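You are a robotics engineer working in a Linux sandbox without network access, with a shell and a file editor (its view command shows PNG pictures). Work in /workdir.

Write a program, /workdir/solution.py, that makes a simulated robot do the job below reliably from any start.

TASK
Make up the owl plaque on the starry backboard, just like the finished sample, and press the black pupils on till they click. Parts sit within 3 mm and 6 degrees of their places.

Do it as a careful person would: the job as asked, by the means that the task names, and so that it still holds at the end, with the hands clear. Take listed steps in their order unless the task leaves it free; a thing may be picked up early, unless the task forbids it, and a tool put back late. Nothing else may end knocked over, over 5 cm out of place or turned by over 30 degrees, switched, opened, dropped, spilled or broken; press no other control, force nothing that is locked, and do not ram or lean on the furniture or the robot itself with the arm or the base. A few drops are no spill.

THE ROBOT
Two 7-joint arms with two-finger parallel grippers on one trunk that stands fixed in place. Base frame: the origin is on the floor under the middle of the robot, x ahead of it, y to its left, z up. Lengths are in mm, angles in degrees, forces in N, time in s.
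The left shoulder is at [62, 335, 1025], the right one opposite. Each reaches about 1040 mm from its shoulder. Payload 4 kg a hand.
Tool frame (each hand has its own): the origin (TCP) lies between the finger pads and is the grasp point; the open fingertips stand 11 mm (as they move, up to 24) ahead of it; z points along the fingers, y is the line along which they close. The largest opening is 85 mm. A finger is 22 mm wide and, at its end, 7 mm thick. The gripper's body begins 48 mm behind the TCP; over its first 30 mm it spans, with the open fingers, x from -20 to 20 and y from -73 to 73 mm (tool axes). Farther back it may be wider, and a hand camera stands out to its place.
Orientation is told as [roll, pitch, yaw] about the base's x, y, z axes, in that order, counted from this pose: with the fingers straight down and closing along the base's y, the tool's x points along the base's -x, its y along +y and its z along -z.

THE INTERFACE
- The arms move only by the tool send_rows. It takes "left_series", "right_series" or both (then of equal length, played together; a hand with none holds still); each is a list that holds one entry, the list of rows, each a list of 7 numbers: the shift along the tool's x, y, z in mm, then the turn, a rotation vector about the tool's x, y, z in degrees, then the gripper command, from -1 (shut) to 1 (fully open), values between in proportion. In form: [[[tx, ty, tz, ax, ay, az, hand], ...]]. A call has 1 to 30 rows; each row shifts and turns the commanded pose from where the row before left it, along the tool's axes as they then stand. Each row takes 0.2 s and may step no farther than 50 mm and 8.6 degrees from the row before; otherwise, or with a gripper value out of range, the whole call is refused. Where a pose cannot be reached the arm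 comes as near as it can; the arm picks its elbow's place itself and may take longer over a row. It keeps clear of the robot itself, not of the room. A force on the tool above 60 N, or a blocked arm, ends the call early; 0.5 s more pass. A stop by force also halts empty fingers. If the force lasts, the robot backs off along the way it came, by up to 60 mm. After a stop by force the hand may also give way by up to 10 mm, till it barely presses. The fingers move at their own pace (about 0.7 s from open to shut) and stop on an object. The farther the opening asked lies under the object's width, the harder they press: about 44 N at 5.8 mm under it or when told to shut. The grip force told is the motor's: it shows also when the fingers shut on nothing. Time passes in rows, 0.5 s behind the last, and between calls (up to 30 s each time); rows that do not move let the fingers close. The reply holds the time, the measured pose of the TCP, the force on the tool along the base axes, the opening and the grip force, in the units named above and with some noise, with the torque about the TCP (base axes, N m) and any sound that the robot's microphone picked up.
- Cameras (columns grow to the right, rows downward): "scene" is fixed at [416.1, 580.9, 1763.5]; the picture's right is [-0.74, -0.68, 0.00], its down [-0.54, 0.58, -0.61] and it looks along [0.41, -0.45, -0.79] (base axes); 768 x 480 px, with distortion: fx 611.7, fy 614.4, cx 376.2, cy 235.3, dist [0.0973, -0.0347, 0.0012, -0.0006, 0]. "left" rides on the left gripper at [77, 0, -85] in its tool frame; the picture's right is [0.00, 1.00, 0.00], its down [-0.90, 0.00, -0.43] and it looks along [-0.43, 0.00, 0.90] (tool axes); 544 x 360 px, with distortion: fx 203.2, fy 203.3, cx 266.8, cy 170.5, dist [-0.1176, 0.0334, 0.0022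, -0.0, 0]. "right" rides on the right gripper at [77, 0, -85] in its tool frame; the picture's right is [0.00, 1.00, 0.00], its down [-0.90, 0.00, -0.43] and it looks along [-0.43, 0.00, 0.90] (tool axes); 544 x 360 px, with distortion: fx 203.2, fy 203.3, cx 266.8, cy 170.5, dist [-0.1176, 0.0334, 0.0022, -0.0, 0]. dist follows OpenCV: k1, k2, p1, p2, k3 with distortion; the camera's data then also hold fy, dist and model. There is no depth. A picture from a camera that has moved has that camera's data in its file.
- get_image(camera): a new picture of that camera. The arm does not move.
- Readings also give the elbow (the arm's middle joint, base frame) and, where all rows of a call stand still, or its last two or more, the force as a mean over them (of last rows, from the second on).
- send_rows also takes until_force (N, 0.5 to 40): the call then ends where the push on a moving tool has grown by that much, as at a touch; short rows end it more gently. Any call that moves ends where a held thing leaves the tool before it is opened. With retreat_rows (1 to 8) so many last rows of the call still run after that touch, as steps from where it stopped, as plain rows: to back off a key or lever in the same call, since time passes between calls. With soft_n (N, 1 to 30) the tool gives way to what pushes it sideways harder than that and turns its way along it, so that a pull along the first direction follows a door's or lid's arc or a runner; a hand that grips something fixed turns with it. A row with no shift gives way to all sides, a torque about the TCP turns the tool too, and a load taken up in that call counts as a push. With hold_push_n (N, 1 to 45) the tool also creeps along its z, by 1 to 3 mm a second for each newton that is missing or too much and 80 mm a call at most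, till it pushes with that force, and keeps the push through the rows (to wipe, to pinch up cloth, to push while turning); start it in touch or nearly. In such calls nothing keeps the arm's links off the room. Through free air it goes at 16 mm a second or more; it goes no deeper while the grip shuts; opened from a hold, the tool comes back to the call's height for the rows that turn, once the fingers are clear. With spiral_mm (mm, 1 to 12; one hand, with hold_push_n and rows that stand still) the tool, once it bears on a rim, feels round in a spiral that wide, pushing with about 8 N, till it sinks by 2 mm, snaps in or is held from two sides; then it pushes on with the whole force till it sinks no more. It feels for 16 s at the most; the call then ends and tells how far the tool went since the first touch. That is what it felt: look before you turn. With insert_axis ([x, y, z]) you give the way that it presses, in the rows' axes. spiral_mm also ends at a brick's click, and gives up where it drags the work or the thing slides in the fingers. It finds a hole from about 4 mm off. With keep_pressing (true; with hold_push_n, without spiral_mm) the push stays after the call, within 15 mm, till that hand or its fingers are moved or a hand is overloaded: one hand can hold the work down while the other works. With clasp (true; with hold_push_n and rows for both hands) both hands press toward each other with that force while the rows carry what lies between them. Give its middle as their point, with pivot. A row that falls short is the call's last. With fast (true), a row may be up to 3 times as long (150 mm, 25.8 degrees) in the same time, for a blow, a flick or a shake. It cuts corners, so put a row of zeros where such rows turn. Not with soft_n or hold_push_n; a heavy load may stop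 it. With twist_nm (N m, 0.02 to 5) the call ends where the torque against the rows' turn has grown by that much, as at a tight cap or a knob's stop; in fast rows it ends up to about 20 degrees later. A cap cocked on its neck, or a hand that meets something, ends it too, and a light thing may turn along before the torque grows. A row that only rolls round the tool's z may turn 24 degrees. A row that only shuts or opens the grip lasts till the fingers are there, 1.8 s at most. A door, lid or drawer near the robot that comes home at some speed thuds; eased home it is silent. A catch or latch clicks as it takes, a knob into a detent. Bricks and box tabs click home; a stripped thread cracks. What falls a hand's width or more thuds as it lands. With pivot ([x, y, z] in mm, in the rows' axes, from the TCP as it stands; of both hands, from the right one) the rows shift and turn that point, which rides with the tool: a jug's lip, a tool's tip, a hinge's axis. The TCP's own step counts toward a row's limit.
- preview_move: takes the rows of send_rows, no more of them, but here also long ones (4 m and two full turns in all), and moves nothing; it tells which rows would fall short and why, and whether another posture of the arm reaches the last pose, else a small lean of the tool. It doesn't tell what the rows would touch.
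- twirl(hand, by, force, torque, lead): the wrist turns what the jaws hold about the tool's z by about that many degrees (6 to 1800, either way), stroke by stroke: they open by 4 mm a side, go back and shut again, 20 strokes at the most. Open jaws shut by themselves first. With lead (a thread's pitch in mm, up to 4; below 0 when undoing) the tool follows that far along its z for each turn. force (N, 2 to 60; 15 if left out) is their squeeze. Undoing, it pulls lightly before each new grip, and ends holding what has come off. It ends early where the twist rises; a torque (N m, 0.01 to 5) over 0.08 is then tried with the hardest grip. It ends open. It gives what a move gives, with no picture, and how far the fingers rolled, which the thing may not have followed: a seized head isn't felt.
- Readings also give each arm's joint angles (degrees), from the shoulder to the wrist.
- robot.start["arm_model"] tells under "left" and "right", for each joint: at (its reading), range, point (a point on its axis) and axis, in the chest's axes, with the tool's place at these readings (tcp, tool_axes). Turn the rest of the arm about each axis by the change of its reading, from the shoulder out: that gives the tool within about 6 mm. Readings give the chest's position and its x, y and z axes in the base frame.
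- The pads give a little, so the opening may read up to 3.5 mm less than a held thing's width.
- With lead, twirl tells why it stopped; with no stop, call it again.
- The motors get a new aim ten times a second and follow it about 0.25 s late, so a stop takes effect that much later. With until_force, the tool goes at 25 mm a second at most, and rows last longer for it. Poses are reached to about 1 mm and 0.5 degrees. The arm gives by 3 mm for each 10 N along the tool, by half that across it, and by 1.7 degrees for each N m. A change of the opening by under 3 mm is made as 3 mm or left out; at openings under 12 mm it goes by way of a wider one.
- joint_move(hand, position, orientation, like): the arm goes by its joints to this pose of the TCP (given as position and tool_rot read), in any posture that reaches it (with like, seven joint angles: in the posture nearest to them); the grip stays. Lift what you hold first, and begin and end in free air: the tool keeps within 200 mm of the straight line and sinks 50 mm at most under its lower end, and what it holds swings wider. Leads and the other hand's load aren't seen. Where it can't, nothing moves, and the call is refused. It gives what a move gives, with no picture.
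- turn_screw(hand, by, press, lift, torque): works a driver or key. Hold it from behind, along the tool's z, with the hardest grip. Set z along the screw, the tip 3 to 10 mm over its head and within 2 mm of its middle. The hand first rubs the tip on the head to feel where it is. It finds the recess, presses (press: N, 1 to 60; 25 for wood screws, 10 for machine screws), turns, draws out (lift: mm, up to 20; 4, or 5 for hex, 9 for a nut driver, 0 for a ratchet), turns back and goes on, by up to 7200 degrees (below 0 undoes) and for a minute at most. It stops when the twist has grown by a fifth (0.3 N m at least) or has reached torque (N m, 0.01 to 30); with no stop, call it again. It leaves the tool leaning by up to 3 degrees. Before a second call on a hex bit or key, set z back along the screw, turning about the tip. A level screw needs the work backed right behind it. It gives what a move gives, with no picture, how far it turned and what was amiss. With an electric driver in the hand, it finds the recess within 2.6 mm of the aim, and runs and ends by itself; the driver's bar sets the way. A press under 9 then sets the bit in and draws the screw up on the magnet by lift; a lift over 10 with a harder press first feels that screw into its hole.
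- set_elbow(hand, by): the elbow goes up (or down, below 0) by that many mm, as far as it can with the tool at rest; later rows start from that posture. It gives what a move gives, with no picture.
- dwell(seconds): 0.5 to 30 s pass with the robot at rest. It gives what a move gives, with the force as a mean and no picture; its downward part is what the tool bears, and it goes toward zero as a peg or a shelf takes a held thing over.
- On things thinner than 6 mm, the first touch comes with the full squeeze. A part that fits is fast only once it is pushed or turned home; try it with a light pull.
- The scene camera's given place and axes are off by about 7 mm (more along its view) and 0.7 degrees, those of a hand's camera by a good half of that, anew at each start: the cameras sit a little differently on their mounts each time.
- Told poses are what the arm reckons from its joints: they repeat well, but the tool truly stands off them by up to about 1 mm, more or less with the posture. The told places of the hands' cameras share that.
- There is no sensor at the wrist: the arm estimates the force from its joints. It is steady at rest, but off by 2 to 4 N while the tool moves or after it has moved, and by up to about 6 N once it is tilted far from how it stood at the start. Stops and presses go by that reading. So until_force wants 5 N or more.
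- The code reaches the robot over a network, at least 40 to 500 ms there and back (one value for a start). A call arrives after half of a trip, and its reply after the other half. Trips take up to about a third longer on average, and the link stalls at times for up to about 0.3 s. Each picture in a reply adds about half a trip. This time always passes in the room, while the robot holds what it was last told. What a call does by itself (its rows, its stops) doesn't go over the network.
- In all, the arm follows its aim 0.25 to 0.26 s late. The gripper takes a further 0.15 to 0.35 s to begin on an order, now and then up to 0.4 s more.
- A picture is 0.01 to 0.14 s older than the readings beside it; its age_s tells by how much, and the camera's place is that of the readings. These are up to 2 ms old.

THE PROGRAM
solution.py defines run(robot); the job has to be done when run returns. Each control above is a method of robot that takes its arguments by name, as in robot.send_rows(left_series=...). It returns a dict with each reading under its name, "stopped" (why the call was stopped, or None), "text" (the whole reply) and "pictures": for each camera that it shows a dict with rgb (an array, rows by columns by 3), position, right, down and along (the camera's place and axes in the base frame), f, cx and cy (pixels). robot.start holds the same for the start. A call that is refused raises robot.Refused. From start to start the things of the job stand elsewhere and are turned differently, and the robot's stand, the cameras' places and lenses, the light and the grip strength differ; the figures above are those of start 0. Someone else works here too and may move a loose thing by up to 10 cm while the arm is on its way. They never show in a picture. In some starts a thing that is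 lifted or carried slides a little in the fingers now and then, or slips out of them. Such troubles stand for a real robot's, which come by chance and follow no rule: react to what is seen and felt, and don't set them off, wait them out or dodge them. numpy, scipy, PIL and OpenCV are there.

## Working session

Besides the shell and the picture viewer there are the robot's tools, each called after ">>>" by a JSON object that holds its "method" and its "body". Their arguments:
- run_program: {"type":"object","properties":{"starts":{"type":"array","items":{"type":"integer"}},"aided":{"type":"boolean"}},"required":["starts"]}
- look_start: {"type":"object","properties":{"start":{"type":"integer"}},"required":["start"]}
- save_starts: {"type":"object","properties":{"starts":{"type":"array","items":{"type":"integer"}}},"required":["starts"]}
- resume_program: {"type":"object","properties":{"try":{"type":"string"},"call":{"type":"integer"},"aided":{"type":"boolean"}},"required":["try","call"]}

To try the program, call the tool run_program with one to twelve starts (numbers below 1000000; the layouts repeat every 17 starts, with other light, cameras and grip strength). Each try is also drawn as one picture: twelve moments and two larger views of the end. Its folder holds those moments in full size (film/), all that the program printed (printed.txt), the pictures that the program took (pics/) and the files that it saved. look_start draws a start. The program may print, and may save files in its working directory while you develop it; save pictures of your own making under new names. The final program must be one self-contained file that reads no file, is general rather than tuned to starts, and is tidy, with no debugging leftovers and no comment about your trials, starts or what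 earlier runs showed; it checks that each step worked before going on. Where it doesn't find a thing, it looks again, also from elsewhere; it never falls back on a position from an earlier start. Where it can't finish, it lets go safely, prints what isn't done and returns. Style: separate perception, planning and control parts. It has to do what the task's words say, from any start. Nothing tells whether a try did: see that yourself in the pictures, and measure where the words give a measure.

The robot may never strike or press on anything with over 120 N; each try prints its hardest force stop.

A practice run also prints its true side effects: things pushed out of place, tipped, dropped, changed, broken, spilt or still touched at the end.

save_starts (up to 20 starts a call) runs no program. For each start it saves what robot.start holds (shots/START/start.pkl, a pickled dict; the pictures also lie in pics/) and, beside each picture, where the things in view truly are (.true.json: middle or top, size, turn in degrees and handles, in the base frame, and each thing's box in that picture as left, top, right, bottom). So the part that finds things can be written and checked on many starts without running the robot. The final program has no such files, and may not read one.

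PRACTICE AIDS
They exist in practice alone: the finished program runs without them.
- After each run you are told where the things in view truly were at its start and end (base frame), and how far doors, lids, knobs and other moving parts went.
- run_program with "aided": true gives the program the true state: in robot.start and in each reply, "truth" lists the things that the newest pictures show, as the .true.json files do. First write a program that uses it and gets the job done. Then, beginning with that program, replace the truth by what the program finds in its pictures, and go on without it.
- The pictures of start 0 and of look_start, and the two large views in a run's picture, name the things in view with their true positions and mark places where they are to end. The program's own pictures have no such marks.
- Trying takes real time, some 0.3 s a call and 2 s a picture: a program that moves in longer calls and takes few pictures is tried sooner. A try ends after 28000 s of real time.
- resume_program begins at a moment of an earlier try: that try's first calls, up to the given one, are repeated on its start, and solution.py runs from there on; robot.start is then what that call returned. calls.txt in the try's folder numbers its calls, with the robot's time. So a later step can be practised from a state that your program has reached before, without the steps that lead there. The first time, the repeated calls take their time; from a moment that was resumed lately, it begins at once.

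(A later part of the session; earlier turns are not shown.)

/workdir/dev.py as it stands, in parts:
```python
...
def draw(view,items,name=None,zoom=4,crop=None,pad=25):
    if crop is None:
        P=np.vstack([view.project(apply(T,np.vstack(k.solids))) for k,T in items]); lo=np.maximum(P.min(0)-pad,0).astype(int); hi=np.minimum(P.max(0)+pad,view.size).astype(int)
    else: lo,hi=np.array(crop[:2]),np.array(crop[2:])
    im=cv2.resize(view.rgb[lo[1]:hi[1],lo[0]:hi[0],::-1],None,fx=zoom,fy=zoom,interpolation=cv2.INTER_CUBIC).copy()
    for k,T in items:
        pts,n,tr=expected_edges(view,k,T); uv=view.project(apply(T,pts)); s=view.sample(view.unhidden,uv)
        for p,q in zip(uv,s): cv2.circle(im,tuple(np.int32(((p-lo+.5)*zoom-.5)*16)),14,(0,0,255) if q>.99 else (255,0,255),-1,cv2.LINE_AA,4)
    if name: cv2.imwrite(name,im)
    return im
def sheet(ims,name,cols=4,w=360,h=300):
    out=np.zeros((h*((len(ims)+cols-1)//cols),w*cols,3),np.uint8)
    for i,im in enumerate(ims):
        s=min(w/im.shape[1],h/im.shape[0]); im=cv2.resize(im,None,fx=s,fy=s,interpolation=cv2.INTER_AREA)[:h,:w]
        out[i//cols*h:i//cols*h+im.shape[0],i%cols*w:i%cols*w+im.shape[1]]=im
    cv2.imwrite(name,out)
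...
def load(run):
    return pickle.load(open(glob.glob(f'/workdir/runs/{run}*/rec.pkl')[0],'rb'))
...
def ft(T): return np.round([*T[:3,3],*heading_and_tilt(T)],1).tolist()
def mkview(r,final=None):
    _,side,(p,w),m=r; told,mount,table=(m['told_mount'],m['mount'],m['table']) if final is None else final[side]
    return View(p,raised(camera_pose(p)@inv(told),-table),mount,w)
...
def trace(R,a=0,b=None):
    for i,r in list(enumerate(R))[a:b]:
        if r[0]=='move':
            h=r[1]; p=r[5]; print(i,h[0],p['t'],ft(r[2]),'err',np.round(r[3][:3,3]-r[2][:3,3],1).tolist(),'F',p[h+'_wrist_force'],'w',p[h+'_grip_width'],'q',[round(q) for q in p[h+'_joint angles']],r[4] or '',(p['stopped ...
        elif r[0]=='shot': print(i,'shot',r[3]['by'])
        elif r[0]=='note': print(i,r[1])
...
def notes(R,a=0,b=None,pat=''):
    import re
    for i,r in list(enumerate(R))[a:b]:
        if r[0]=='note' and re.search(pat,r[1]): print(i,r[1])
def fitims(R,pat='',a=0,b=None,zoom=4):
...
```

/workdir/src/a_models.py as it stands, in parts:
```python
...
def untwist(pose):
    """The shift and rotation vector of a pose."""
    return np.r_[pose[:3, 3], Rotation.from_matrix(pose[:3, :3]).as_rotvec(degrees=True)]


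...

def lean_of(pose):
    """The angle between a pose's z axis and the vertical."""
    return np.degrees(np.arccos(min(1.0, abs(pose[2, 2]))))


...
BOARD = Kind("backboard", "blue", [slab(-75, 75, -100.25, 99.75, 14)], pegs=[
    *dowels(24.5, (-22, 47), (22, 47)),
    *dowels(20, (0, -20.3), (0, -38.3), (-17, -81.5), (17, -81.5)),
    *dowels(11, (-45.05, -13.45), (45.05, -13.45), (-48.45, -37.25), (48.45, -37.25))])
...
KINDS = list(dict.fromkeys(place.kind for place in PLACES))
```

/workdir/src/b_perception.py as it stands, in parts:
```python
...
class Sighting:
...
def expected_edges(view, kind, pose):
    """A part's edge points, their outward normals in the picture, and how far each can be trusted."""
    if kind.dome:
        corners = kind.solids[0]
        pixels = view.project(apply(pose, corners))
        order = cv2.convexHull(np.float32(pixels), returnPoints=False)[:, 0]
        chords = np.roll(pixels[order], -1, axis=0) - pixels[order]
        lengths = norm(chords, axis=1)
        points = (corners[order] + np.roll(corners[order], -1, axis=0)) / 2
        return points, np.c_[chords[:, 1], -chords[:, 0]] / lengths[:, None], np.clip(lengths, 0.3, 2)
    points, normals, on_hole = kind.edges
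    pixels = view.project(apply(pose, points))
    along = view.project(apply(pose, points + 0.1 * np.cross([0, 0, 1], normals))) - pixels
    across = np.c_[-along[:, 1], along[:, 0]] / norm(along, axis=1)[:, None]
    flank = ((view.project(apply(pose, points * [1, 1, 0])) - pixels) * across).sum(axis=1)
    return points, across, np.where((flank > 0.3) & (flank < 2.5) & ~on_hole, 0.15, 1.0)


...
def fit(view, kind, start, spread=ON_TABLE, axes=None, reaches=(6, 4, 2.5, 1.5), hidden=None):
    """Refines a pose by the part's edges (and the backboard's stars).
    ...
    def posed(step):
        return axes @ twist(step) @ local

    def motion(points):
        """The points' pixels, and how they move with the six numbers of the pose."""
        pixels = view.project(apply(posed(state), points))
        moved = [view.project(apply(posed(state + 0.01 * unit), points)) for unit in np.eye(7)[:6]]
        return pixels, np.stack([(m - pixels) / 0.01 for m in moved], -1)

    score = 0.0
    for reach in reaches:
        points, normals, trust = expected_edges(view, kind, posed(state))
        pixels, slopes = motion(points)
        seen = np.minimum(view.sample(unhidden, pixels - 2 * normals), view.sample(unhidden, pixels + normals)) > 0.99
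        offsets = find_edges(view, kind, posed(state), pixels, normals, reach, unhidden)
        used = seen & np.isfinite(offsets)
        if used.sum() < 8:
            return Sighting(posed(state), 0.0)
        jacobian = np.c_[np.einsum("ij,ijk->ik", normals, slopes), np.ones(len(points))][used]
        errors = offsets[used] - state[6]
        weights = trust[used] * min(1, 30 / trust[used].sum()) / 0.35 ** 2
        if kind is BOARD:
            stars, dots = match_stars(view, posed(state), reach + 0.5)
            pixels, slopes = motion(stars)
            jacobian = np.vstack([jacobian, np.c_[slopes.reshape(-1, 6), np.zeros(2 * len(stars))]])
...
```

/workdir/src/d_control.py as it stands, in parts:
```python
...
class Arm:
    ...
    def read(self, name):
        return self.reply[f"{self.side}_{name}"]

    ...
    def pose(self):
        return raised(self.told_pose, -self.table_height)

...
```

View /workdir/v/a.png

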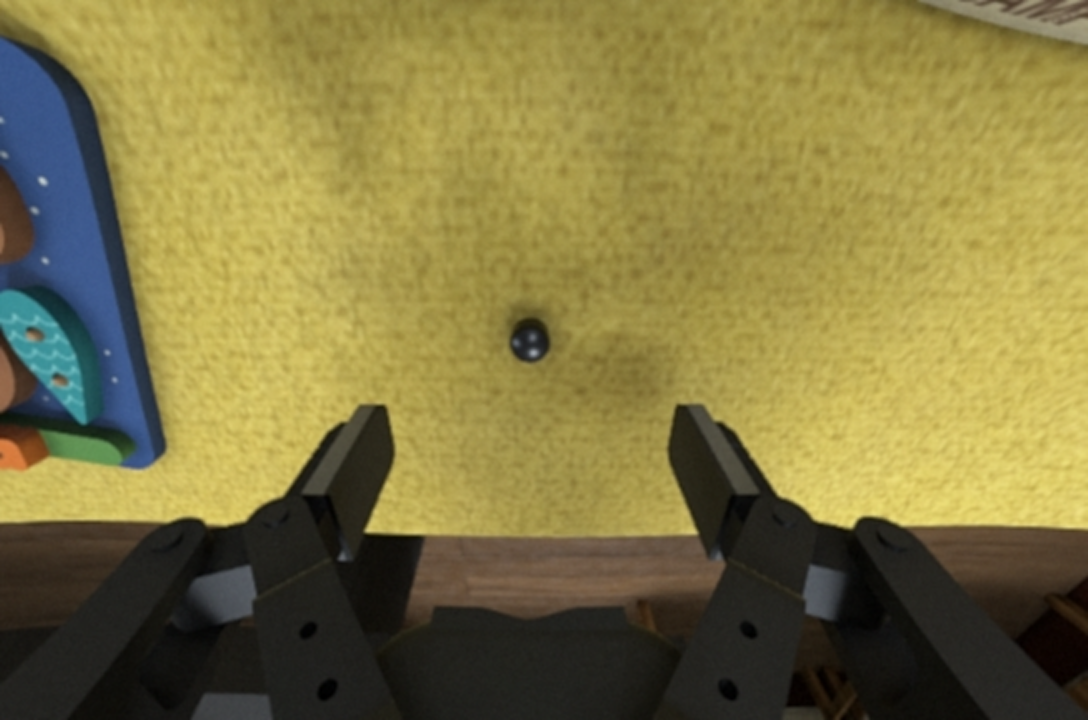

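```bash
cd /workdir && ls runs/011_start8/film; tail -12 runs/011_start8/calls.txt | cut -c1-300; ls runs/011_start8/pics | tail -5
```

```text
00_0s.png
01_30s.png
02_50s.png
03_83s.png
04_103s.png
05_136s.png
06_179s.png
07_227s.png
08_269s.png
09_334s.png
10_396s.png
11_485s.png
217 462.2 s send_rows
218 465.8 s send_rows
219 467.3 s send_rows
220 469.0 s send_rows
221 470.9 s send_rows
222 471.3 s get_image
223 476.2 s send_rows
224 476.6 s get_image
225 479.1 s send_rows
226 480.4 s send_rows
227 482.6 s send_rows
228 484.4 s send_rows
250_right.png
260_right.json
260_right.png
262_right.json
262_right.png
```

View /workdir/runs/011_start8/film.png

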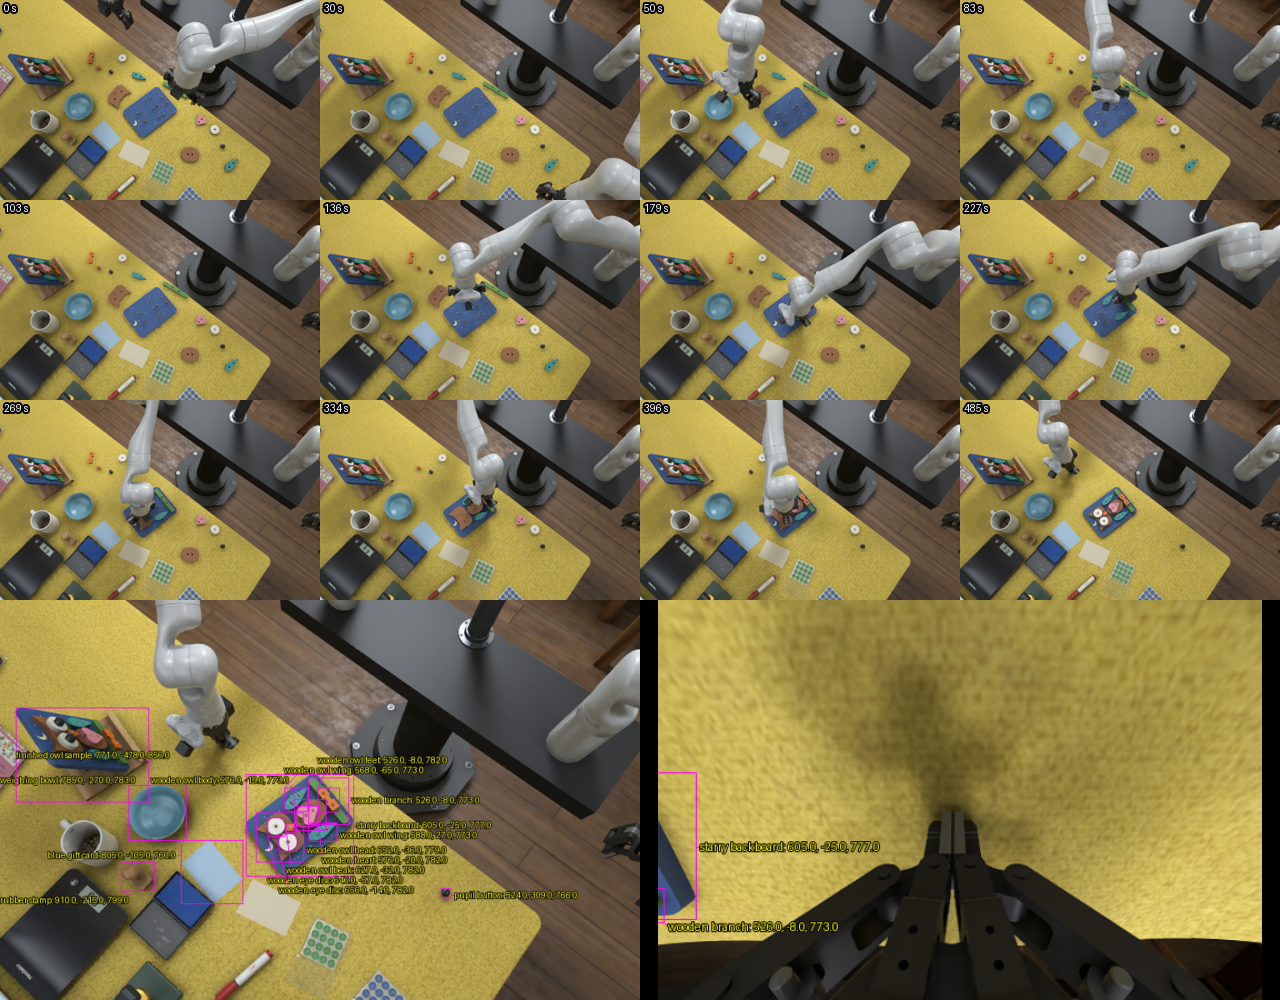

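```bash
cd /workdir && python3 -c "
import cv2
a=cv2.imread('runs/011_start8/film/11_485s.png'); b=cv2.imread('runs/011_start8/film/10_396s.png'); print(a.shape)
import numpy as np
c=np.hstack([cv2.resize(x[20:260,150:420],None,fx=2.5,fy=2.5,interpolation=cv2.INTER_CUBIC) for x in (b,a)])
cv2.imwrite('v/a.png',c)
"; python3 - <<'P'
import pickle
R=pickle.load(open('/workdir/runs/011_start8/rec.pkl','rb'))
for i in (355,358,359,360,361):
    print(i,[ (x['centre']) for x in R[i][5].get('truth',[]) if 'pupil' in x['name']], R[i][5].get('heard'))
P
```

```text
(400, 640, 3)
355 [[524.0, 309.0, 766.0], [573.0, -287.0, 766.0]] None
358 [[524.0, 309.0, 766.0], [514.0, -335.0, 766.0]] None
359 [[524.0, 309.0, 766.0], [514.0, -335.0, 766.0]] None
360 [[524.0, 309.0, 766.0], [514.0, -335.0, 766.0]] None
361 [[524.0, 309.0, 766.0], [514.0, -335.0, 766.0]] None
```

View /workdir/v/a.png

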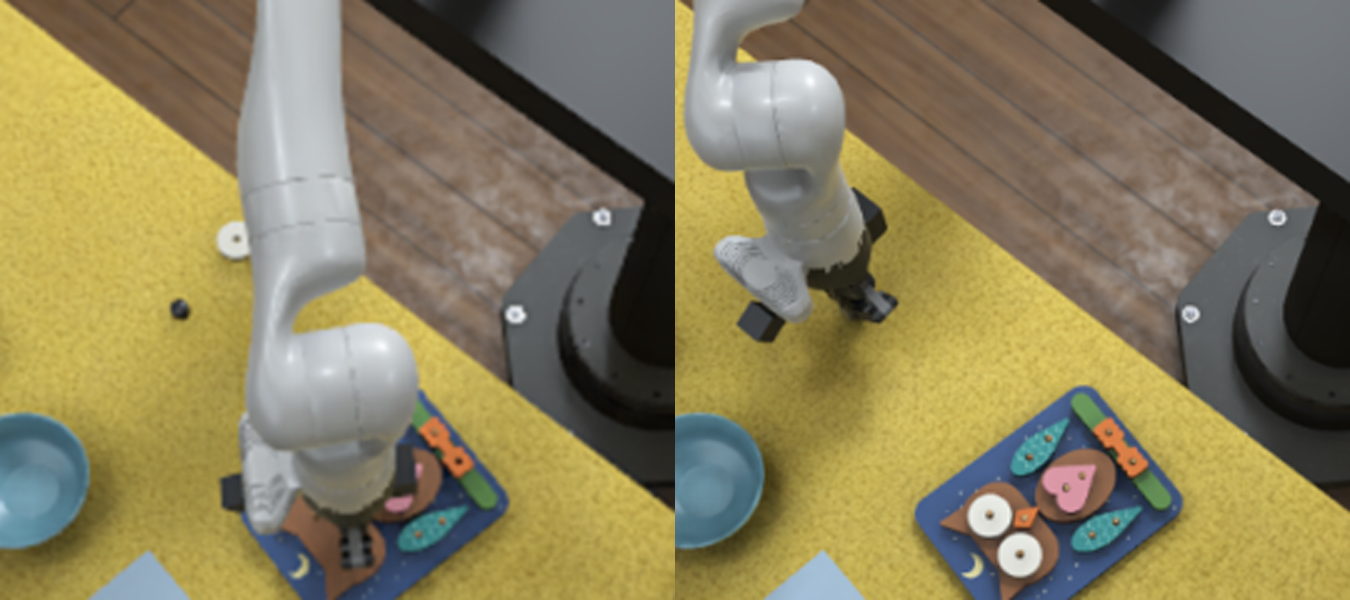

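```bash
cd /workdir && python3 -c "
from dev import *
R=load('011_start2')
n=len(R)
trace(R,n-10)
for r in R[-10:]:
    if r[0]=='move': print([(x['centre'],x['yaw'],x['tilt']) for x in r[5]['truth'] if 'feet' in x['name'] or 'board' in x['name']])
print([r for r in R if r[0]=='move'][-1][5]['text'][:300])
R=load('011_start0'); print(R[412][5]['stopped'])
for run in ('011_start0','011_start8','011_start13'):
    R=load(run); notes(R,pat='SEATED|fit seat')
"; grep -n "539.7\|535.8" runs/011_start0/calls.txt
```

```text
213 PLAN feet right at [482.2, -462.7, 0.0, 50.5] w57 head/tilt [-40.0, 0.0] cost 0.0 stop None
214 r 329.5 [482.2, -462.7, 39.2, -39.5, 0.0] err [-0.1, 0.3, -0.4] F [-1.1, -0.7, -2.9] w 72.8 q [-23, 38, -7, 106, 7, 37, -29]   
215 r 331.5 [482.1, -462.4, 21.2, -39.9, -0.1] err [0.2, 0.6, 0.2] F [-1.3, -0.1, -0.7] w 72.8 q [-22, 40, -7, 106, 7, 34, -29] {'until_force': 6.0}  
216 r 333.7 [482.3, -461.8, 21.4, -39.8, -0.1] err [-0.1, 0.0, 0.6] F [-1.9, -0.6, -1.2] w 56.8 q [-22, 40, -7, 106, 7, 34, -29]   
217 shot ['look', 'pick', 'w']
219   fit pick feet 0.98 d=[-1.38, 0.2, 0.16, -0.01, -0.02, -0.55]
220 r 337.4 [435.5, -24.9, 55.7, 1.6, 0.0] err [26.7, -248.2, 2.0] F [0.0, -2.0, -0.4] w 3.5 q [0, 33, -11, 112, 10, 36, -40]  stopped in row 11 (right hand): the held thing left the tool; the comm 
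221 SETBACK in seat: the right arm was stopped: stopped in row 11 (right hand): the held thing left the tool; the commanded pose is now the measured one
[([516.0, -22.0, 777.0], -89.0, 0), ([482.0, -463.0, 764.0], -129.0, 0)]
[([516.0, -22.0, 777.0], -89.0, 0), ([482.0, -463.0, 764.0], -129.0, 0)]
[([516.0, -22.0, 777.0], -89.0, 0), ([482.0, -462.0, 765.0], -130.0, 1)]
[([516.0, -22.0, 777.0], -89.0, 0), ([479.0, -348.0, 764.0], -119.0, 0)]
t: 337.4
left_position: [378.6, 479.5, 1051.0]
left_tool_rot: [-0.2, -0.3, -179.7]
left_wrist_force: [0.7, 0.5, 0.1]
left_torque: [0.13, 0.09, -0.05]
left_grip_width: 85.1
left_grip_force: 0.0
left_joint angles: [-9.0, 6.5, 18.3, 98.9, -1.8, 75.1, 27.3]
left_elbow: [108.0, 343.0, 1443.0]
right_posit
stopped in row 7 (right hand): the force on the tool changed by as much as was asked; the commanded pose now lies on the row's line, as far along as the tool got
74   fit seat wing 0.92 d=[-0.07, -0.05, -0.1, -0.02, -0.15, 0.08]
89 SEATED left wing [-0.4, 0.2, 0.9, -0.3, -0.8, -0.1]
119   fit seat wing 0.94 d=[0.15, -0.02, -0.17, 0.02, -0.19, -0.08]
135 SEATED right wing [0.5, 0.3, 2.0, -0.4, 1.0, -0.1]
151   fit seat branch 0.99 d=[-0.03, -0.04, 0.04, -0.01, 0.14, 0.03]
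164 SEATED branch [0.2, -0.2, 0.4, -0.0, -0.6, 179.7]
180   fit seat head 0.95 d=[0.15, 0.01, -0.21, -0.06, 0.3, -0.03]
194 SEATED head [-0.5, 0.3, 0.8, -0.5, -0.1, -0.1]
209   fit seat body 1.00 d=[-0.1, 0.03, 0.01, 0.02, 0.08, -0.05]
225 SEATED body [0.1, -0.2, -0.2, -1.4, 0.7, -179.7]
240   fit seat feet 0.98 d=[0.06, -0.0, 0.04, 0.05, 0.53, -0.06]
255 SEATED feet [-0.2, 0.4, -0.4, -0.4, -0.8, 179.9]
286   fit seat heart 0.86 d=[-0.09, -0.0, -0.06, -0.07, -0.41, 0.12]
299 SEATED heart [-0.2, 0.3, 1.1, -0.7, -0.3, 0.2]
313   fit seat beak 0.94 d=[0.03, 0.1, -0.1, 0.04, -0.23, -0.06]
331 SEATED beak [-1.1, 0.2, 0.8, 0.1, -1.2, -1.3]
345   fit seat eye disc 0.78 d=[1.05, -0.01, 0.01, -0.01, -0.9, -0.0]
361 SEATED left eye disc [-0.1, 0.2, 0.4, -0.6, 0.3, 135.0]
377   fit seat eye disc 0.98 d=[-0.06, -0.06, 0.07, -0.03, 0.12, 0.01]
391 SEATED right eye disc [0.5, -0.3, 0.7, 1.0, 0.1, 105.0]
406   fit seat pupil 1.00 d=[0.07, -0.03, 0.06, -0.01, -0.04, 0.01]
73   fit seat wing 0.81 d=[-0.06, 0.04, -0.05, 0.05, -0.19, 0.07]
88 SEATED left wing [-0.4, 0.1, 0.3, -0.3, -0.7, 0.1]
103   fit seat wing 0.98 d=[-0.05, 0.0, -0.03, -0.01, -0.01, -0.16]
116 SEATED right wing [-0.0, 0.3, -0.2, -0.7, -0.1, -0.0]
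130   fit seat branch 0.99 d=[0.03, -0.04, -0.11, -0.01, 0.23, 0.05]
145 SEATED branch [0.3, 0.4, 0.6, -0.5, -1.3, -179.8]
160   fit seat head 0.94 d=[0.08, -0.04, -0.12, 0.08, 0.2, -0.09]
174 SEATED head [0.8, -0.4, 0.5, 0.2, 0.2, 0.3]
192   fit seat body 0.94 d=[0.01, 0.0, -0.07, 0.0, 0.26, 0.02]
206 SEATED body [-0.5, -0.0, 1.0, -1.4, 1.0, 179.7]
222   fit seat feet 0.94 d=[0.05, -0.02, 0.06, -0.0, 0.5, 0.12]
235 SEATED feet [0.3, 0.3, -0.4, 0.6, -0.0, 179.6]
250   fit seat heart 0.92 d=[-0.05, -0.0, -0.06, -0.03, -0.08, -0.15]
263 SEATED heart [0.4, 0.1, 0.3, -1.0, 0.4, 0.4]
278   fit seat beak 0.72 d=[-0.03, 0.01, -0.06, 0.01, -0.18, 0.13]
293 SEATED beak [1.1, -0.2, -0.0, -1.2, 1.1, 1.2]
307   fit seat eye disc 0.99 d=[-0.12, -0.04, 0.08, 0.02, 0.17, 0.0]
322 SEATED left eye disc [0.0, 0.1, -0.8, -0.1, -0.1, 105.0]
337   fit seat eye disc 0.60 d=[0.07, -0.02, -0.09, -0.06, -0.44, -0.02]
353 SEATED right eye disc [-0.3, 0.4, 0.1, -0.3, 0.2, 135.0]
73   fit seat wing 0.99 d=[0.1, 0.02, -0.16, -0.0, -0.41, 0.11]
86 SEATED left wing [-0.1, -0.2, 0.9, 0.2, 0.0, 0.0]
102   fit seat wing 0.94 d=[-0.01, 0.04, -0.17, -0.01, -0.49, -0.18]
116 SEATED right wing [0.2, -0.3, 0.4, -0.0, 0.4, -0.4]
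131   fit seat branch 0.97 d=[0.94, -0.06, 0.46, -0.02, 0.32, -0.22]
145 SEATED branch [-0.0, 0.1, 2.2, -0.0, 0.8, -0.1]
160   fit seat head 0.85 d=[-0.11, -0.05, -0.1, -0.17, -0.18, 0.13]
175 SEATED head [-0.9, -0.4, 0.5, 0.1, -0.3, -0.4]
190   fit seat body 0.94 d=[0.02, 0.03, -0.02, 0.05, 0.01, -0.01]
205 SEATED body [0.3, 0.5, 0.8, -0.2, 0.2, 0.1]
220   fit seat feet 0.66 d=[0.04, 0.06, 0.01, 0.02, 0.31, 0.13]
235 SEATED feet [-0.2, 0.0, 1.5, 1.0, 0.0, -0.2]
250   fit seat heart 0.95 d=[-0.04, 0.0, -0.04, 0.07, -0.17, -0.11]
263 SEATED heart [-0.4, -0.0, 1.1, -0.4, -0.3, 0.8]
278   fit seat beak 0.91 d=[-0.04, -0.03, -0.04, -0.01, -0.12, -0.01]
293 SEATED beak [-1.1, -0.2, -0.3, -1.0, -0.5, -0.3]
308   fit seat eye disc 0.93 d=[-0.29, -0.02, 0.01, 0.11, 0.56, -0.0]
321 SEATED left eye disc [0.0, 0.3, -0.0, -0.5, 0.8, 150.0]
337   fit seat eye disc 0.96 d=[-0.13, 0.12, 0.02, 0.07, 0.07, -0.01]
354 SEATED right eye disc [-0.4, 0.1, -0.4, 1.0, -0.5, -150.0]
368   fit seat pupil 0.88 d=[-0.02, 0.1, -0.01, 0.02, -0.16, -0.01]
261:261 535.8 s send_rows
265:265 539.7 s send_rows
```

```bash
cd /workdir && python3 -c "
from dev import *
def tr(R,i,pat):
    r=R[i]; t=r[5].get('truth') if r[0]=='move' else r[3]['truth'] if r[0]=='shot' else None
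    if t: print(i,r[0],ft(r[3]) if r[0]=='move' else '',r[5][r[1]+'_wrist_force'] if r[0]=='move' else '',[(x['centre'],x['yaw'],x['tilt']) for x in t if pat in x['name']])
R=load('011_start13')
for i in range(124,146): tr(R,i,'branch')
R=load('011_start0')
for i in range(120,136): tr(R,i,'wing')
for i in range(338,361): tr(R,i,'eye')
sheet(fitims(R,'seat eye')+fitims(load('011_start8'),'seat eye')+fitims(load('011_start13'),'seat (branch|feet)')+fitims(load('011_start8'),'seat beak')+fitims(R,'verify wing'),'v/a.png',3,440,330)
"
```

```text
124 move [641.2, 448.8, 25.8, -6.4, 0.0] [-0.2, 0.7, 1.5] [([640.0, 449.0, 765.0], -7.0, 0)]
125 shot   [([640.0, 449.0, 765.0], -7.0, 0)]
128 move [546.3, 110.8, 58.9, -3.4, 0.5] [0.9, 0.2, -0.2] [([546.0, 112.0, 796.0], -3.0, 0)]
129 shot   [([546.0, 112.0, 796.0], -3.0, 0)]
134 move [546.2, 109.9, 57.6, -4.4, 0.0] [0.0, 0.2, 0.7] [([546.0, 111.0, 795.0], -4.0, 0)]
135 move [546.0, 110.2, 36.5, -4.4, 0.0] [0.6, 0.6, 2.8] [([545.0, 111.0, 774.0], -4.0, 0)]
136 move [546.7, 110.0, 36.3, -4.4, 0.1] [0.3, -0.4, 2.4] [([546.0, 111.0, 774.0], -4.0, 0)]
137 move [545.9, 109.9, 36.5, -4.4, 0.1] [1.3, -0.4, 1.2] [([545.0, 111.0, 773.0], -4.0, 0)]
138 move [546.3, 110.2, 56.1, -4.4, 0.1] [0.7, 0.3, 1.7] [([545.0, 111.0, 773.0], -4.0, 0)]
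139 move [545.6, 110.2, 90.9, -4.4, 0.1] [0.2, 0.3, 1.0] [([545.0, 111.0, 773.0], -4.0, 0)]
140 shot   [([545.0, 111.0, 773.0], -4.0, 0)]
122 move [731.7, -140.2, 49.2, 8.4, 30.6] [0.4, -0.3, -0.6] [([728.0, -140.0, 787.0], -81.0, 1), ([726.0, -44.0, 773.0], -97.0, 0)]
123 move [730.8, -139.5, 50.0, 8.4, 30.6] [0.9, -0.9, -0.6] [([727.0, -139.0, 787.0], -81.0, 1), ([726.0, -44.0, 773.0], -97.0, 0)]
124 move [731.7, -139.9, 49.2, 8.4, 30.6] [0.4, -0.7, -0.7] [([728.0, -139.0, 787.0], -81.0, 1), ([726.0, -44.0, 773.0], -97.0, 0)]
125 move [731.7, -139.2, 44.9, 8.4, 30.6] [1.0, 0.0, -0.5] [([728.0, -139.0, 782.0], -81.0, 0), ([726.0, -44.0, 773.0], -97.0, 0)]
126 move [732.4, -140.1, 36.1, 8.7, 30.6] [0.2, 0.8, 3.1] [([728.0, -140.0, 773.0], -81.0, 0), ([726.0, -45.0, 774.0], -97.0, 0)]
127 move [731.8, -141.4, 35.0, 8.6, 30.7] [-0.2, -0.7, 2.2] [([728.0, -140.0, 773.0], -81.0, 0), ([726.0, -45.0, 773.0], -97.0, 0)]
128 move [732.2, -139.8, 51.5, 8.8, 30.6] [0.5, -0.8, -0.1] [([728.0, -140.0, 773.0], -81.0, 0), ([726.0, -45.0, 773.0], -97.0, 0)]
129 move [732.1, -139.3, 86.8, 8.8, 30.6] [0.6, -0.8, -0.4] [([728.0, -140.0, 773.0], -81.0, 0), ([726.0, -45.0, 773.0], -97.0, 0)]
130 shot   [([728.0, -140.0, 773.0], -81.0, 0), ([726.0, -45.0, 773.0], -97.0, 0)]
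338 move [701.2, -447.0, 27.2, -30.1, 15.9] [1.9, 1.5, 1.3] [([747.0, 332.0, 764.0], -26.0, 0), ([703.0, -449.0, 765.0], 163.0, 0)]
339 shot   [([747.0, 332.0, 764.0], -26.0, 0), ([703.0, -449.0, 765.0], 163.0, 0)]
342 move [802.0, -69.4, 63.6, 15.5, 16.0] [1.8, 0.2, 0.4] [([747.0, 332.0, 764.0], -26.0, 0), ([804.0, -70.0, 801.0], -152.0, 0)]
343 shot   [([747.0, 332.0, 764.0], -26.0, 0), ([804.0, -69.0, 801.0], -152.0, 0)]
348 move [799.2, -68.4, 63.4, 15.9, 16.7] [2.7, 1.2, 0.6] [([747.0, 332.0, 764.0], -26.0, 0), ([802.0, -69.0, 801.0], -151.0, 1)]
349 move [799.2, -68.2, 63.1, 15.9, 16.7] [2.7, 1.2, 0.6] [([747.0, 332.0, 764.0], -26.0, 0), ([802.0, -69.0, 801.0], -151.0, 1)]
350 move [798.2, -69.6, 62.0, 16.4, 16.9] [1.5, 0.2, -0.6] [([747.0, 332.0, 764.0], -26.0, 0), ([801.0, -69.0, 800.0], -151.0, 1)]
351 move [799.1, -68.8, 63.4, 16.0, 17.1] [1.4, 1.4, -0.2] [([747.0, 332.0, 764.0], -26.0, 0), ([802.0, -69.0, 801.0], -151.0, 1)]
352 move [800.1, -68.7, 45.0, 16.0, 17.2] [0.1, 0.3, 5.4] [([747.0, 332.0, 764.0], -26.0, 0), ([803.0, -69.0, 783.0], -151.0, 0)]
353 move [800.0, -68.8, 44.9, 16.0, 17.1] [1.9, 0.3, 0.5] [([747.0, 332.0, 764.0], -26.0, 0), ([802.0, -69.0, 782.0], -151.0, 0)]
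354 move [800.2, -68.4, 60.4, 16.0, 17.1] [1.1, 0.7, -1.6] [([747.0, 332.0, 764.0], -26.0, 0), ([802.0, -69.0, 782.0], -151.0, 0)]
355 move [799.8, -68.6, 95.1, 16.0, 16.9] [1.2, 1.1, -3.7] [([747.0, 332.0, 764.0], -26.0, 0), ([802.0, -69.0, 782.0], -151.0, 0)]
356 shot   [([747.0, 332.0, 764.0], -26.0, 0), ([802.0, -69.0, 782.0], -151.0, 0)]
```

View /workdir/v/a.png

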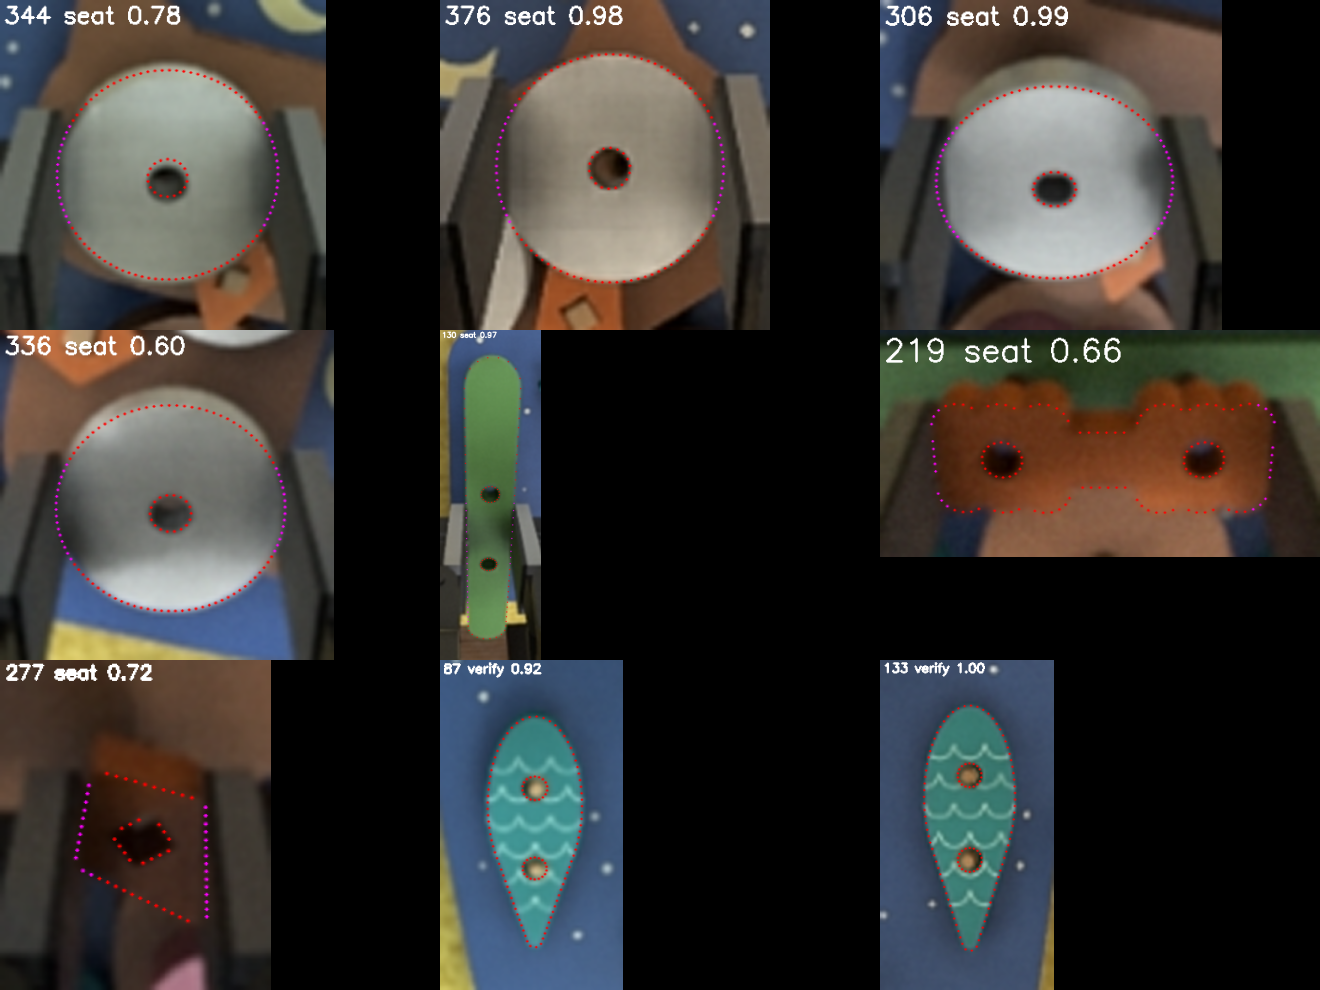

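```bash
cd /workdir && python3 -c "
from dev import *
R=load('011_start13')
trace(R,366)
for run in ('011_start0','011_start8','011_start13','011_start2'):
    print(run,[l.strip() for l in open('runs/%s/printed.txt'%run) if l[0].islower() and len(l)<40 and l[:3]!='cpu'])
" | cut -c1-260
```

```text
366 shot ['look', 'seat', 'w']
368   fit seat pupil 0.88 d=[-0.02, 0.1, -0.01, 0.02, -0.16, -0.01]
370   fit track_board backboard 0.76 d=[0.15, 0.29, 0.24, 0.08, -0.07, 0.05]
371 r 439.2 [559.7, -17.5, 61.4, 26.1, 0.2] err [-0.4, -0.5, 0.0] F [0.7, -0.9, 1.1] w 17.7 q [28, 50, -7, 72, 6, 58, -10]   
372 r 440.2 [559.7, -17.5, 61.4, 26.1, 0.2] err [0.2, 0.4, 0.4] F [0.3, -1.4, 1.9] w 17.7 q [28, 50, -7, 72, 7, 58, -10]   
373 r 441.9 [559.9, -17.1, 48.9, 26.2, 0.2] err [-0.1, -0.5, 8.6] F [1.3, -1.1, 1.0] w 17.7 q [28, 50, -7, 72, 7, 58, -10] {'until_force': 6} stopped in row 5 (right hand): the force on the tool changed by as muc 
374 r 444.1 [559.8, -17.6, 46.9, 26.2, 0.2] err [0.1, -0.2, 6.1] F [1.4, -1.9, 1.1] w 17.7 q [28, 51, -7, 72, 7, 57, -10] {'until_force': 12} stopped in row 6 (right hand): the force on the tool changed by as muc {'heard': 'snap'}
375 r 445.8 [559.9, -17.8, 44.9, 26.2, 0.2] err [0.0, 0.0, 8.1] F [-2.8, -4.7, 14.0] w 17.7 q [28, 51, -7, 72, 7, 57, -10] {'until_force': 18}  
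376 r 447.6 [559.9, -17.8, 42.6, 26.2, 0.3] err [0.6, 0.8, 8.6] F [-4.7, -6.4, 24.8] w 17.1 q [28, 51, -7, 72, 7, 57, -10] {'until_force': 25}  
377 r 449.5 [560.5, -17.0, 40.3, 26.1, 0.5] err [0.4, 0.2, 10.8] F [-10.2, -9.2, 41.9] w 17.1 q [28, 51, -7, 72, 7, 57, -10] {'until_force': 32}  
378 r 451.6 [560.9, -16.8, 51.0, 26.2, 0.6] err [-0.1, -0.3, 0.0] F [1.4, -1.4, 0.6] w 24.1 q [28, 51, -7, 72, 7, 57, -10]   
379 r 453.0 [560.8, -17.1, 71.0, 26.2, 0.5] err [0.5, 0.5, -20.2] F [-0.9, -2.7, 11.5] w 24.1 q [28, 51, -7, 72, 7, 57, -10]   
380 SETBACK in seat: the right arm fell short of its goal
011_start0 ['left wing 6 0.1', 'right wing 6 8.8', 'right wing 12 0.0', 'branch 6 0.8', 'head 6 0.9', 'body 6 10.7', 'feet 6 0.2', 'heart 6 -0.4', 'beak 6 8.7', 'beak 12 -0.3', 'left eye disc 6 0.4', 'right eye disc 6 0.8', 'left pupil 6 1.9', 'chest position:
011_start8 ['left wing 6 -0.2', 'right wing 6 -0.8', 'branch 6 -0.1', 'head 6 0.2', 'body 6 9.3', 'feet 6 0.1', 'heart 6 1.5', 'beak 6 2.8', 'left eye disc 6 -0.4', 'right eye disc 6 -0.3', 'olution.py", line 1497, in run']
011_start13 ['left wing 6 0.1', 'right wing 6 -0.4', 'branch 6 1.3', 'branch 12 1.1', 'head 6 -0.3', 'body 6 10.0', 'feet 6 9.0', 'feet 12 2.3', 'heart 6 0.0', 'beak 6 -0.2', 'left eye disc 6 -0.1', 'right eye disc 6 0.3', 'left pupil 6 5.1', 'chest position: 
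011_start2 ['left wing 6 0.2', 'right wing 6 0.1', 'branch 6 -0.0', 'head 6 23.1', 'head 12 0.2', 'body 6 18.6', 'body 12 10.0']
```

```bash
cd /workdir && cp -r src src_v1 && python3 - <<'P'
import re
def sub(path, old, new, cnt=1):
    s=open(path).read(); assert s.count(old)>=1, (path, old); open(path,'w').write(s.replace(old,new,cnt))
A='src/a_models.py'; B='src/b_perception.py'; C='src/c_planning.py'; D='src/d_control.py'
sub(A,'''def lean_of(pose):
    """The angle between a pose's z axis and the vertical."""
    return np.degrees(np.arccos(min(1.0, abs(pose[2, 2]))))
''','''def lean_of(pose):
    """The angle between a pose's z axis and the vertical."""
    return np.degrees(np.arccos(np.clip(pose[2, 2], -1, 1)))
''')
# fit: either edge of a flank, holes count double
sub(B,'''    """A part's edge points, their outward normals in the picture, and how far each can be trusted."""''',
'''    """A part's edge points; in the picture, their outward normals and the width of the flank beyond
    them; and how far each can be trusted."""''')
sub(B,'''        return points, np.c_[chords[:, 1], -chords[:, 0]] / lengths[:, None], np.clip(lengths, 0.3, 2)
''','''        across = np.c_[chords[:, 1], -chords[:, 0]] / lengths[:, None]
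        return points, across, np.zeros(len(points)), np.clip(lengths, 0.3, 2)
''')
sub(B,'''    return points, across, np.where((flank > 0.3) & (flank < 2.5) & ~on_hole, 0.15, 1.0)
''','''    trust = np.where(on_hole, 2.0, np.where((flank > 0.3) & (flank < 2.5), 0.15, 1.0))
    return points, across, np.where(on_hole, 0, flank), trust
''')
sub(B,"        points, normals, trust = expected_edges(view, kind, posed(state))","        points, normals, flank, trust = expected_edges(view, kind, posed(state))")
sub(B,'''        used = seen & np.isfinite(offsets)
''','''        offsets = np.where((flank > 1.5) & (offsets > flank / 2), offsets - flank, offsets)
        used = seen & np.isfinite(offsets)
''')
sub('dev.py','pts,n,tr=expected_edges','pts,n,fl,tr=expected_edges')
P
cat > t6.py <<'P'
from dev import *
import sys
K={k.name:k for k in KINDS+[BOARD]}
for run in sys.argv[1:]:
    R=load(run); shot=None; print(run)
    for i,r in enumerate(R):
        if r[0]=='shot': shot=r
        if r[0]=='fit' and r[1] in('seat','verify','pick'):
            v=mkview(shot); s=fit(v,K[r[2]],r[3],*r[6],**r[7]); ax=r[7].get('axes'); ax=r[3] if ax is None else ax
            d=lambda T:np.round(untwist(inv(ax)@T@inv(r[3])@ax),1).tolist()
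            print(i,r[1],r[2],'%.2f -> %.2f'%(r[5],s.score),d(r[4]),d(s.pose))
P
python3 t6.py 011_start0 011_start13
```

```text
011_start0
69 pick wing 0.98 -> 0.98 [-0.4, -0.2, 0.1, -0.0, -0.0, 0.4] [-0.4, -0.1, 0.1, 0.0, 0.0, 0.5]
73 seat wing 0.92 -> 0.94 [-0.1, -0.0, -0.1, -0.0, -0.1, 0.1] [-0.1, -0.1, -0.1, -0.0, -0.2, 0.1]
87 verify wing 0.92 -> 0.87 [-0.4, 0.2, 0.9, -0.3, -0.8, -0.1] [-0.4, 0.2, 1.0, -0.5, -0.8, -0.1]
99 pick wing 0.79 -> 0.74 [0.2, 0.8, 0.0, -0.0, -0.0, 0.1] [0.1, 0.8, -0.1, -0.0, -0.0, 0.2]
114 pick wing 0.92 -> 0.93 [-0.8, 0.7, 0.1, -0.0, 0.0, -0.0] [-0.8, 0.7, 0.2, -0.0, 0.0, 0.0]
118 seat wing 0.94 -> 0.95 [0.2, -0.0, -0.2, 0.0, -0.2, -0.1] [0.1, -0.0, -0.2, 0.0, -0.2, -0.1]
133 verify wing 1.00 -> 1.00 [0.5, 0.3, 2.0, -0.4, 1.0, -0.1] [0.5, 0.4, 2.2, -0.6, 1.1, -0.1]
146 pick branch 1.00 -> 1.00 [-0.3, 0.8, -0.0, -0.0, -0.0, 0.2] [-0.3, 0.8, -0.0, -0.0, -0.0, 0.2]
150 seat branch 0.99 -> 0.98 [-0.0, -0.0, 0.0, -0.0, 0.1, 0.0] [-0.0, -0.0, 0.0, -0.0, 0.2, 0.0]
162 verify branch 0.90 -> 0.88 [-0.2, 0.2, 0.4, -0.4, 0.0, -0.3] [-0.3, 0.2, 0.4, -0.5, -0.1, -0.3]
175 pick head 0.99 -> 0.99 [0.0, -0.1, 0.3, -0.0, -0.1, -0.0] [0.0, -0.1, 0.3, -0.0, -0.1, -0.0]
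179 seat head 0.95 -> 0.97 [0.1, 0.0, -0.2, -0.1, 0.3, -0.0] [0.1, 0.0, -0.2, -0.1, 0.2, -0.0]
192 verify head 0.89 -> 0.86 [-0.5, 0.3, 0.8, -0.5, -0.1, -0.1] [-0.6, 0.4, 1.0, -0.7, -0.4, -0.3]
204 pick body 0.91 -> 0.93 [0.2, 0.9, -0.4, -0.0, -0.0, 0.0] [0.3, 0.9, -0.4, -0.0, -0.0, 0.0]
208 seat body 1.00 -> 1.00 [-0.1, 0.0, 0.0, 0.0, 0.1, -0.0] [-0.1, 0.0, -0.0, 0.0, 0.1, -0.1]
223 verify body 0.88 -> 0.81 [-0.1, 0.2, -0.2, -0.5, -0.9, 0.3] [-0.1, 0.3, -1.0, -0.6, -1.3, 0.3]
235 pick feet 0.99 -> 0.99 [0.0, -0.0, -0.0, 0.0, -0.1, 0.3] [0.0, -0.0, -0.0, 0.0, -0.1, 0.3]
239 seat feet 0.98 -> 0.99 [0.1, -0.0, 0.0, 0.1, 0.5, -0.1] [0.1, -0.0, 0.0, 0.1, 0.6, -0.1]
253 verify feet 0.95 -> 0.92 [0.2, -0.4, -0.4, -0.5, 0.3, -0.1] [0.2, -0.3, -0.5, -0.5, 0.3, -0.2]
265 pick heart 1.00 -> 0.99 [-0.7, 0.9, -0.3, -0.0, -0.1, -1.3] [-0.8, 0.9, -0.3, -0.0, -0.1, -1.2]
281 pick heart 0.72 -> 0.77 [0.1, -0.0, -0.0, -0.0, -0.0, -2.5] [0.1, -0.0, -0.0, -0.0, 0.0, -2.4]
285 seat heart 0.86 -> 0.88 [-0.1, -0.0, -0.1, -0.1, -0.4, 0.1] [-0.1, -0.0, -0.1, -0.1, -0.3, 0.1]
297 verify heart 1.00 -> 1.00 [-0.2, 0.3, 1.1, -0.7, -0.3, 0.2] [-0.2, 0.2, 1.0, -0.6, -0.2, 0.1]
308 pick beak 0.81 -> 0.84 [0.2, -0.2, 0.1, 0.0, 0.0, 0.6] [0.1, -0.2, 0.1, 0.0, 0.0, 0.2]
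312 seat beak 0.94 -> 0.96 [0.0, 0.1, -0.1, 0.0, -0.2, -0.1] [0.0, 0.1, -0.1, 0.0, -0.2, -0.1]
329 verify beak 0.93 -> 0.85 [-0.5, -0.1, 0.8, 0.1, -1.2, -1.1] [-0.5, -0.1, 0.7, 0.4, -1.1, -1.2]
340 pick eye disc 0.94 -> 0.98 [-0.3, -0.1, -0.3, 0.0, -0.1, -0.1] [-0.4, -0.1, -0.4, 0.0, -0.1, -0.1]
344 seat eye disc 0.78 -> 0.78 [1.1, -0.0, 0.0, -0.0, -0.9, -0.0] [-0.2, -0.1, 0.1, -0.0, 0.5, 0.0]
359 verify eye disc 0.94 -> 0.93 [0.2, -0.1, 0.4, 0.1, 0.5, 0.0] [0.2, -0.1, 0.8, -0.1, 0.1, 0.0]
372 pick eye disc 0.72 -> 0.69 [-0.7, 0.8, -0.2, -0.0, -0.0, 2.0] [-0.7, 0.8, -0.2, -0.0, -0.0, 2.1]
376 seat eye disc 0.98 -> 0.97 [-0.1, -0.1, 0.1, -0.0, 0.1, 0.0] [-0.1, -0.1, 0.1, -0.0, 0.2, 0.0]
389 verify eye disc 0.99 -> 1.00 [-0.4, -0.4, 0.7, 0.6, -0.6, -0.0] [-0.4, -0.5, 1.0, 0.5, -0.6, -0.0]
401 pick pupil 0.94 -> 0.94 [0.1, 0.1, -0.0, 0.0, 0.0, 0.1] [0.1, 0.1, -0.0, 0.0, 0.0, 0.1]
405 seat pupil 1.00 -> 1.00 [0.1, -0.0, 0.1, -0.0, -0.0, 0.0] [0.1, -0.0, 0.1, -0.0, -0.0, 0.0]
011_start13
68 pick wing 0.99 -> 0.98 [0.1, 0.2, 0.5, -0.0, 0.1, -0.3] [-0.0, 0.1, 0.4, 0.0, 0.1, -0.2]
72 seat wing 0.99 -> 0.99 [0.1, 0.0, -0.2, -0.0, -0.4, 0.1] [0.1, 0.0, -0.1, -0.0, -0.4, 0.1]
84 verify wing 0.92 -> 0.90 [-0.1, -0.2, 0.9, 0.2, 0.0, 0.0] [-0.1, -0.2, 1.2, 0.2, -0.0, 0.0]
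97 pick wing 0.92 -> 0.92 [0.5, -0.5, 0.3, 0.0, 0.1, -0.3] [0.4, -0.5, 0.2, 0.0, 0.0, -0.4]
101 seat wing 0.94 -> 0.97 [-0.0, 0.0, -0.2, -0.0, -0.5, -0.2] [0.0, 0.0, -0.2, -0.0, -0.5, -0.2]
114 verify wing 0.99 -> 0.98 [0.2, -0.3, 0.4, -0.0, 0.4, -0.4] [0.2, -0.3, 0.5, 0.1, 0.4, -0.4]
126 pick branch 1.00 -> 1.00 [-0.1, 0.2, 0.3, -0.0, 0.0, -0.4] [-0.2, 0.2, 0.3, -0.0, 0.0, -0.4]
130 seat branch 0.97 -> 0.96 [0.9, -0.1, 0.5, -0.0, 0.3, -0.2] [0.9, -0.0, 0.5, -0.0, 0.3, -0.2]
143 verify branch 0.86 -> 0.79 [-0.0, 0.1, 2.2, -0.0, 0.8, -0.1] [-0.1, 0.0, 2.3, 0.1, 0.7, -0.1]
155 pick head 0.95 -> 0.96 [0.1, -0.7, 0.3, -0.1, 0.0, 0.4] [0.0, -0.6, 0.3, -0.1, 0.1, 0.3]
159 seat head 0.85 -> 0.89 [-0.1, -0.0, -0.1, -0.2, -0.2, 0.1] [-0.1, -0.1, -0.1, -0.1, -0.2, 0.1]
173 verify head 0.82 -> 0.79 [-0.9, -0.4, 0.5, 0.1, -0.3, -0.4] [-1.0, -0.4, 0.6, -0.1, -0.7, -0.7]
185 pick body 1.00 -> 1.00 [-0.1, 0.1, 0.4, 0.0, 0.1, 0.0] [-0.1, 0.1, 0.4, 0.0, 0.1, 0.1]
189 seat body 0.94 -> 0.96 [0.0, 0.0, -0.0, 0.1, 0.0, -0.0] [-0.0, 0.0, -0.0, 0.0, -0.0, -0.1]
203 verify body 0.91 -> 0.85 [0.3, 0.5, 0.8, -0.2, 0.2, 0.1] [0.3, 0.5, 1.0, -0.4, 0.2, 0.0]
215 pick feet 0.95 -> 0.96 [-0.1, -0.6, 0.1, 0.0, -0.0, 0.1] [-0.1, -0.6, 0.1, 0.0, -0.1, 0.1]
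219 seat feet 0.66 -> 0.71 [0.0, 0.1, 0.0, 0.0, 0.3, 0.1] [0.0, 0.0, -0.0, 0.0, 0.3, 0.1]
233 verify feet 1.00 -> 1.00 [-0.2, 0.0, 1.5, 1.0, 0.0, -0.2] [-0.2, 0.0, 1.8, 1.1, -0.0, -0.2]
245 pick heart 1.00 -> 0.99 [0.8, 0.5, 0.1, 0.0, 0.0, -4.5] [0.8, 0.5, 0.1, 0.0, 0.0, -4.5]
249 seat heart 0.95 -> 0.97 [-0.0, 0.0, -0.0, 0.1, -0.2, -0.1] [-0.0, 0.0, -0.0, 0.1, -0.1, -0.2]
261 verify heart 1.00 -> 1.00 [-0.4, -0.0, 1.1, -0.4, -0.3, 0.8] [-0.4, -0.0, 1.2, -0.4, -0.4, 0.8]
273 pick beak 1.00 -> 1.00 [-0.3, 0.3, 0.1, -0.0, 0.0, -0.6] [-0.3, 0.3, 0.1, -0.0, 0.0, -0.6]
277 seat beak 0.91 -> 0.94 [-0.0, -0.0, -0.0, -0.0, -0.1, -0.0] [-0.1, -0.0, -0.0, -0.0, -0.1, -0.0]
291 verify beak 0.95 -> 0.95 [-0.1, 0.2, -0.3, -1.0, -0.5, 0.1] [-0.1, 0.2, 0.1, -1.4, -0.8, 0.0]
303 pick eye disc 0.96 -> 0.92 [-0.1, 0.1, 0.1, 0.1, 0.0, 0.0] [-0.2, 0.1, 0.0, 0.1, 0.0, 0.0]
307 seat eye disc 0.93 -> 0.94 [-0.3, -0.0, 0.0, 0.1, 0.6, -0.0] [-0.3, -0.0, 0.0, 0.1, 0.6, -0.0]
319 verify eye disc 0.92 -> 0.89 [0.1, -0.3, -0.0, 0.5, 0.5, -0.0] [0.1, -0.3, 0.0, 0.5, 0.4, -0.0]
332 pick eye disc 0.95 -> 0.97 [-0.2, -0.5, 0.2, -0.0, 0.0, 0.1] [-0.2, -0.5, 0.2, -0.0, 0.0, 0.1]
336 seat eye disc 0.96 -> 0.95 [-0.1, 0.1, 0.0, 0.1, 0.1, -0.0] [-0.2, 0.1, 0.0, 0.0, 0.2, -0.0]
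352 verify eye disc 0.95 -> 0.92 [0.3, -0.2, -0.4, 0.6, 0.6, 0.0] [0.3, -0.2, -0.2, 0.6, 0.7, -0.0]
363 pick pupil 1.00 -> 1.00 [-0.2, -0.6, 0.0, 0.0, 0.0, 0.1] [-0.2, -0.6, 0.0, 0.0, 0.0, 0.1]
367 seat pupil 0.88 -> 0.88 [-0.0, 0.1, -0.0, 0.0, -0.2, -0.0] [-0.0, 0.1, -0.0, 0.0, -0.2, -0.0]
```

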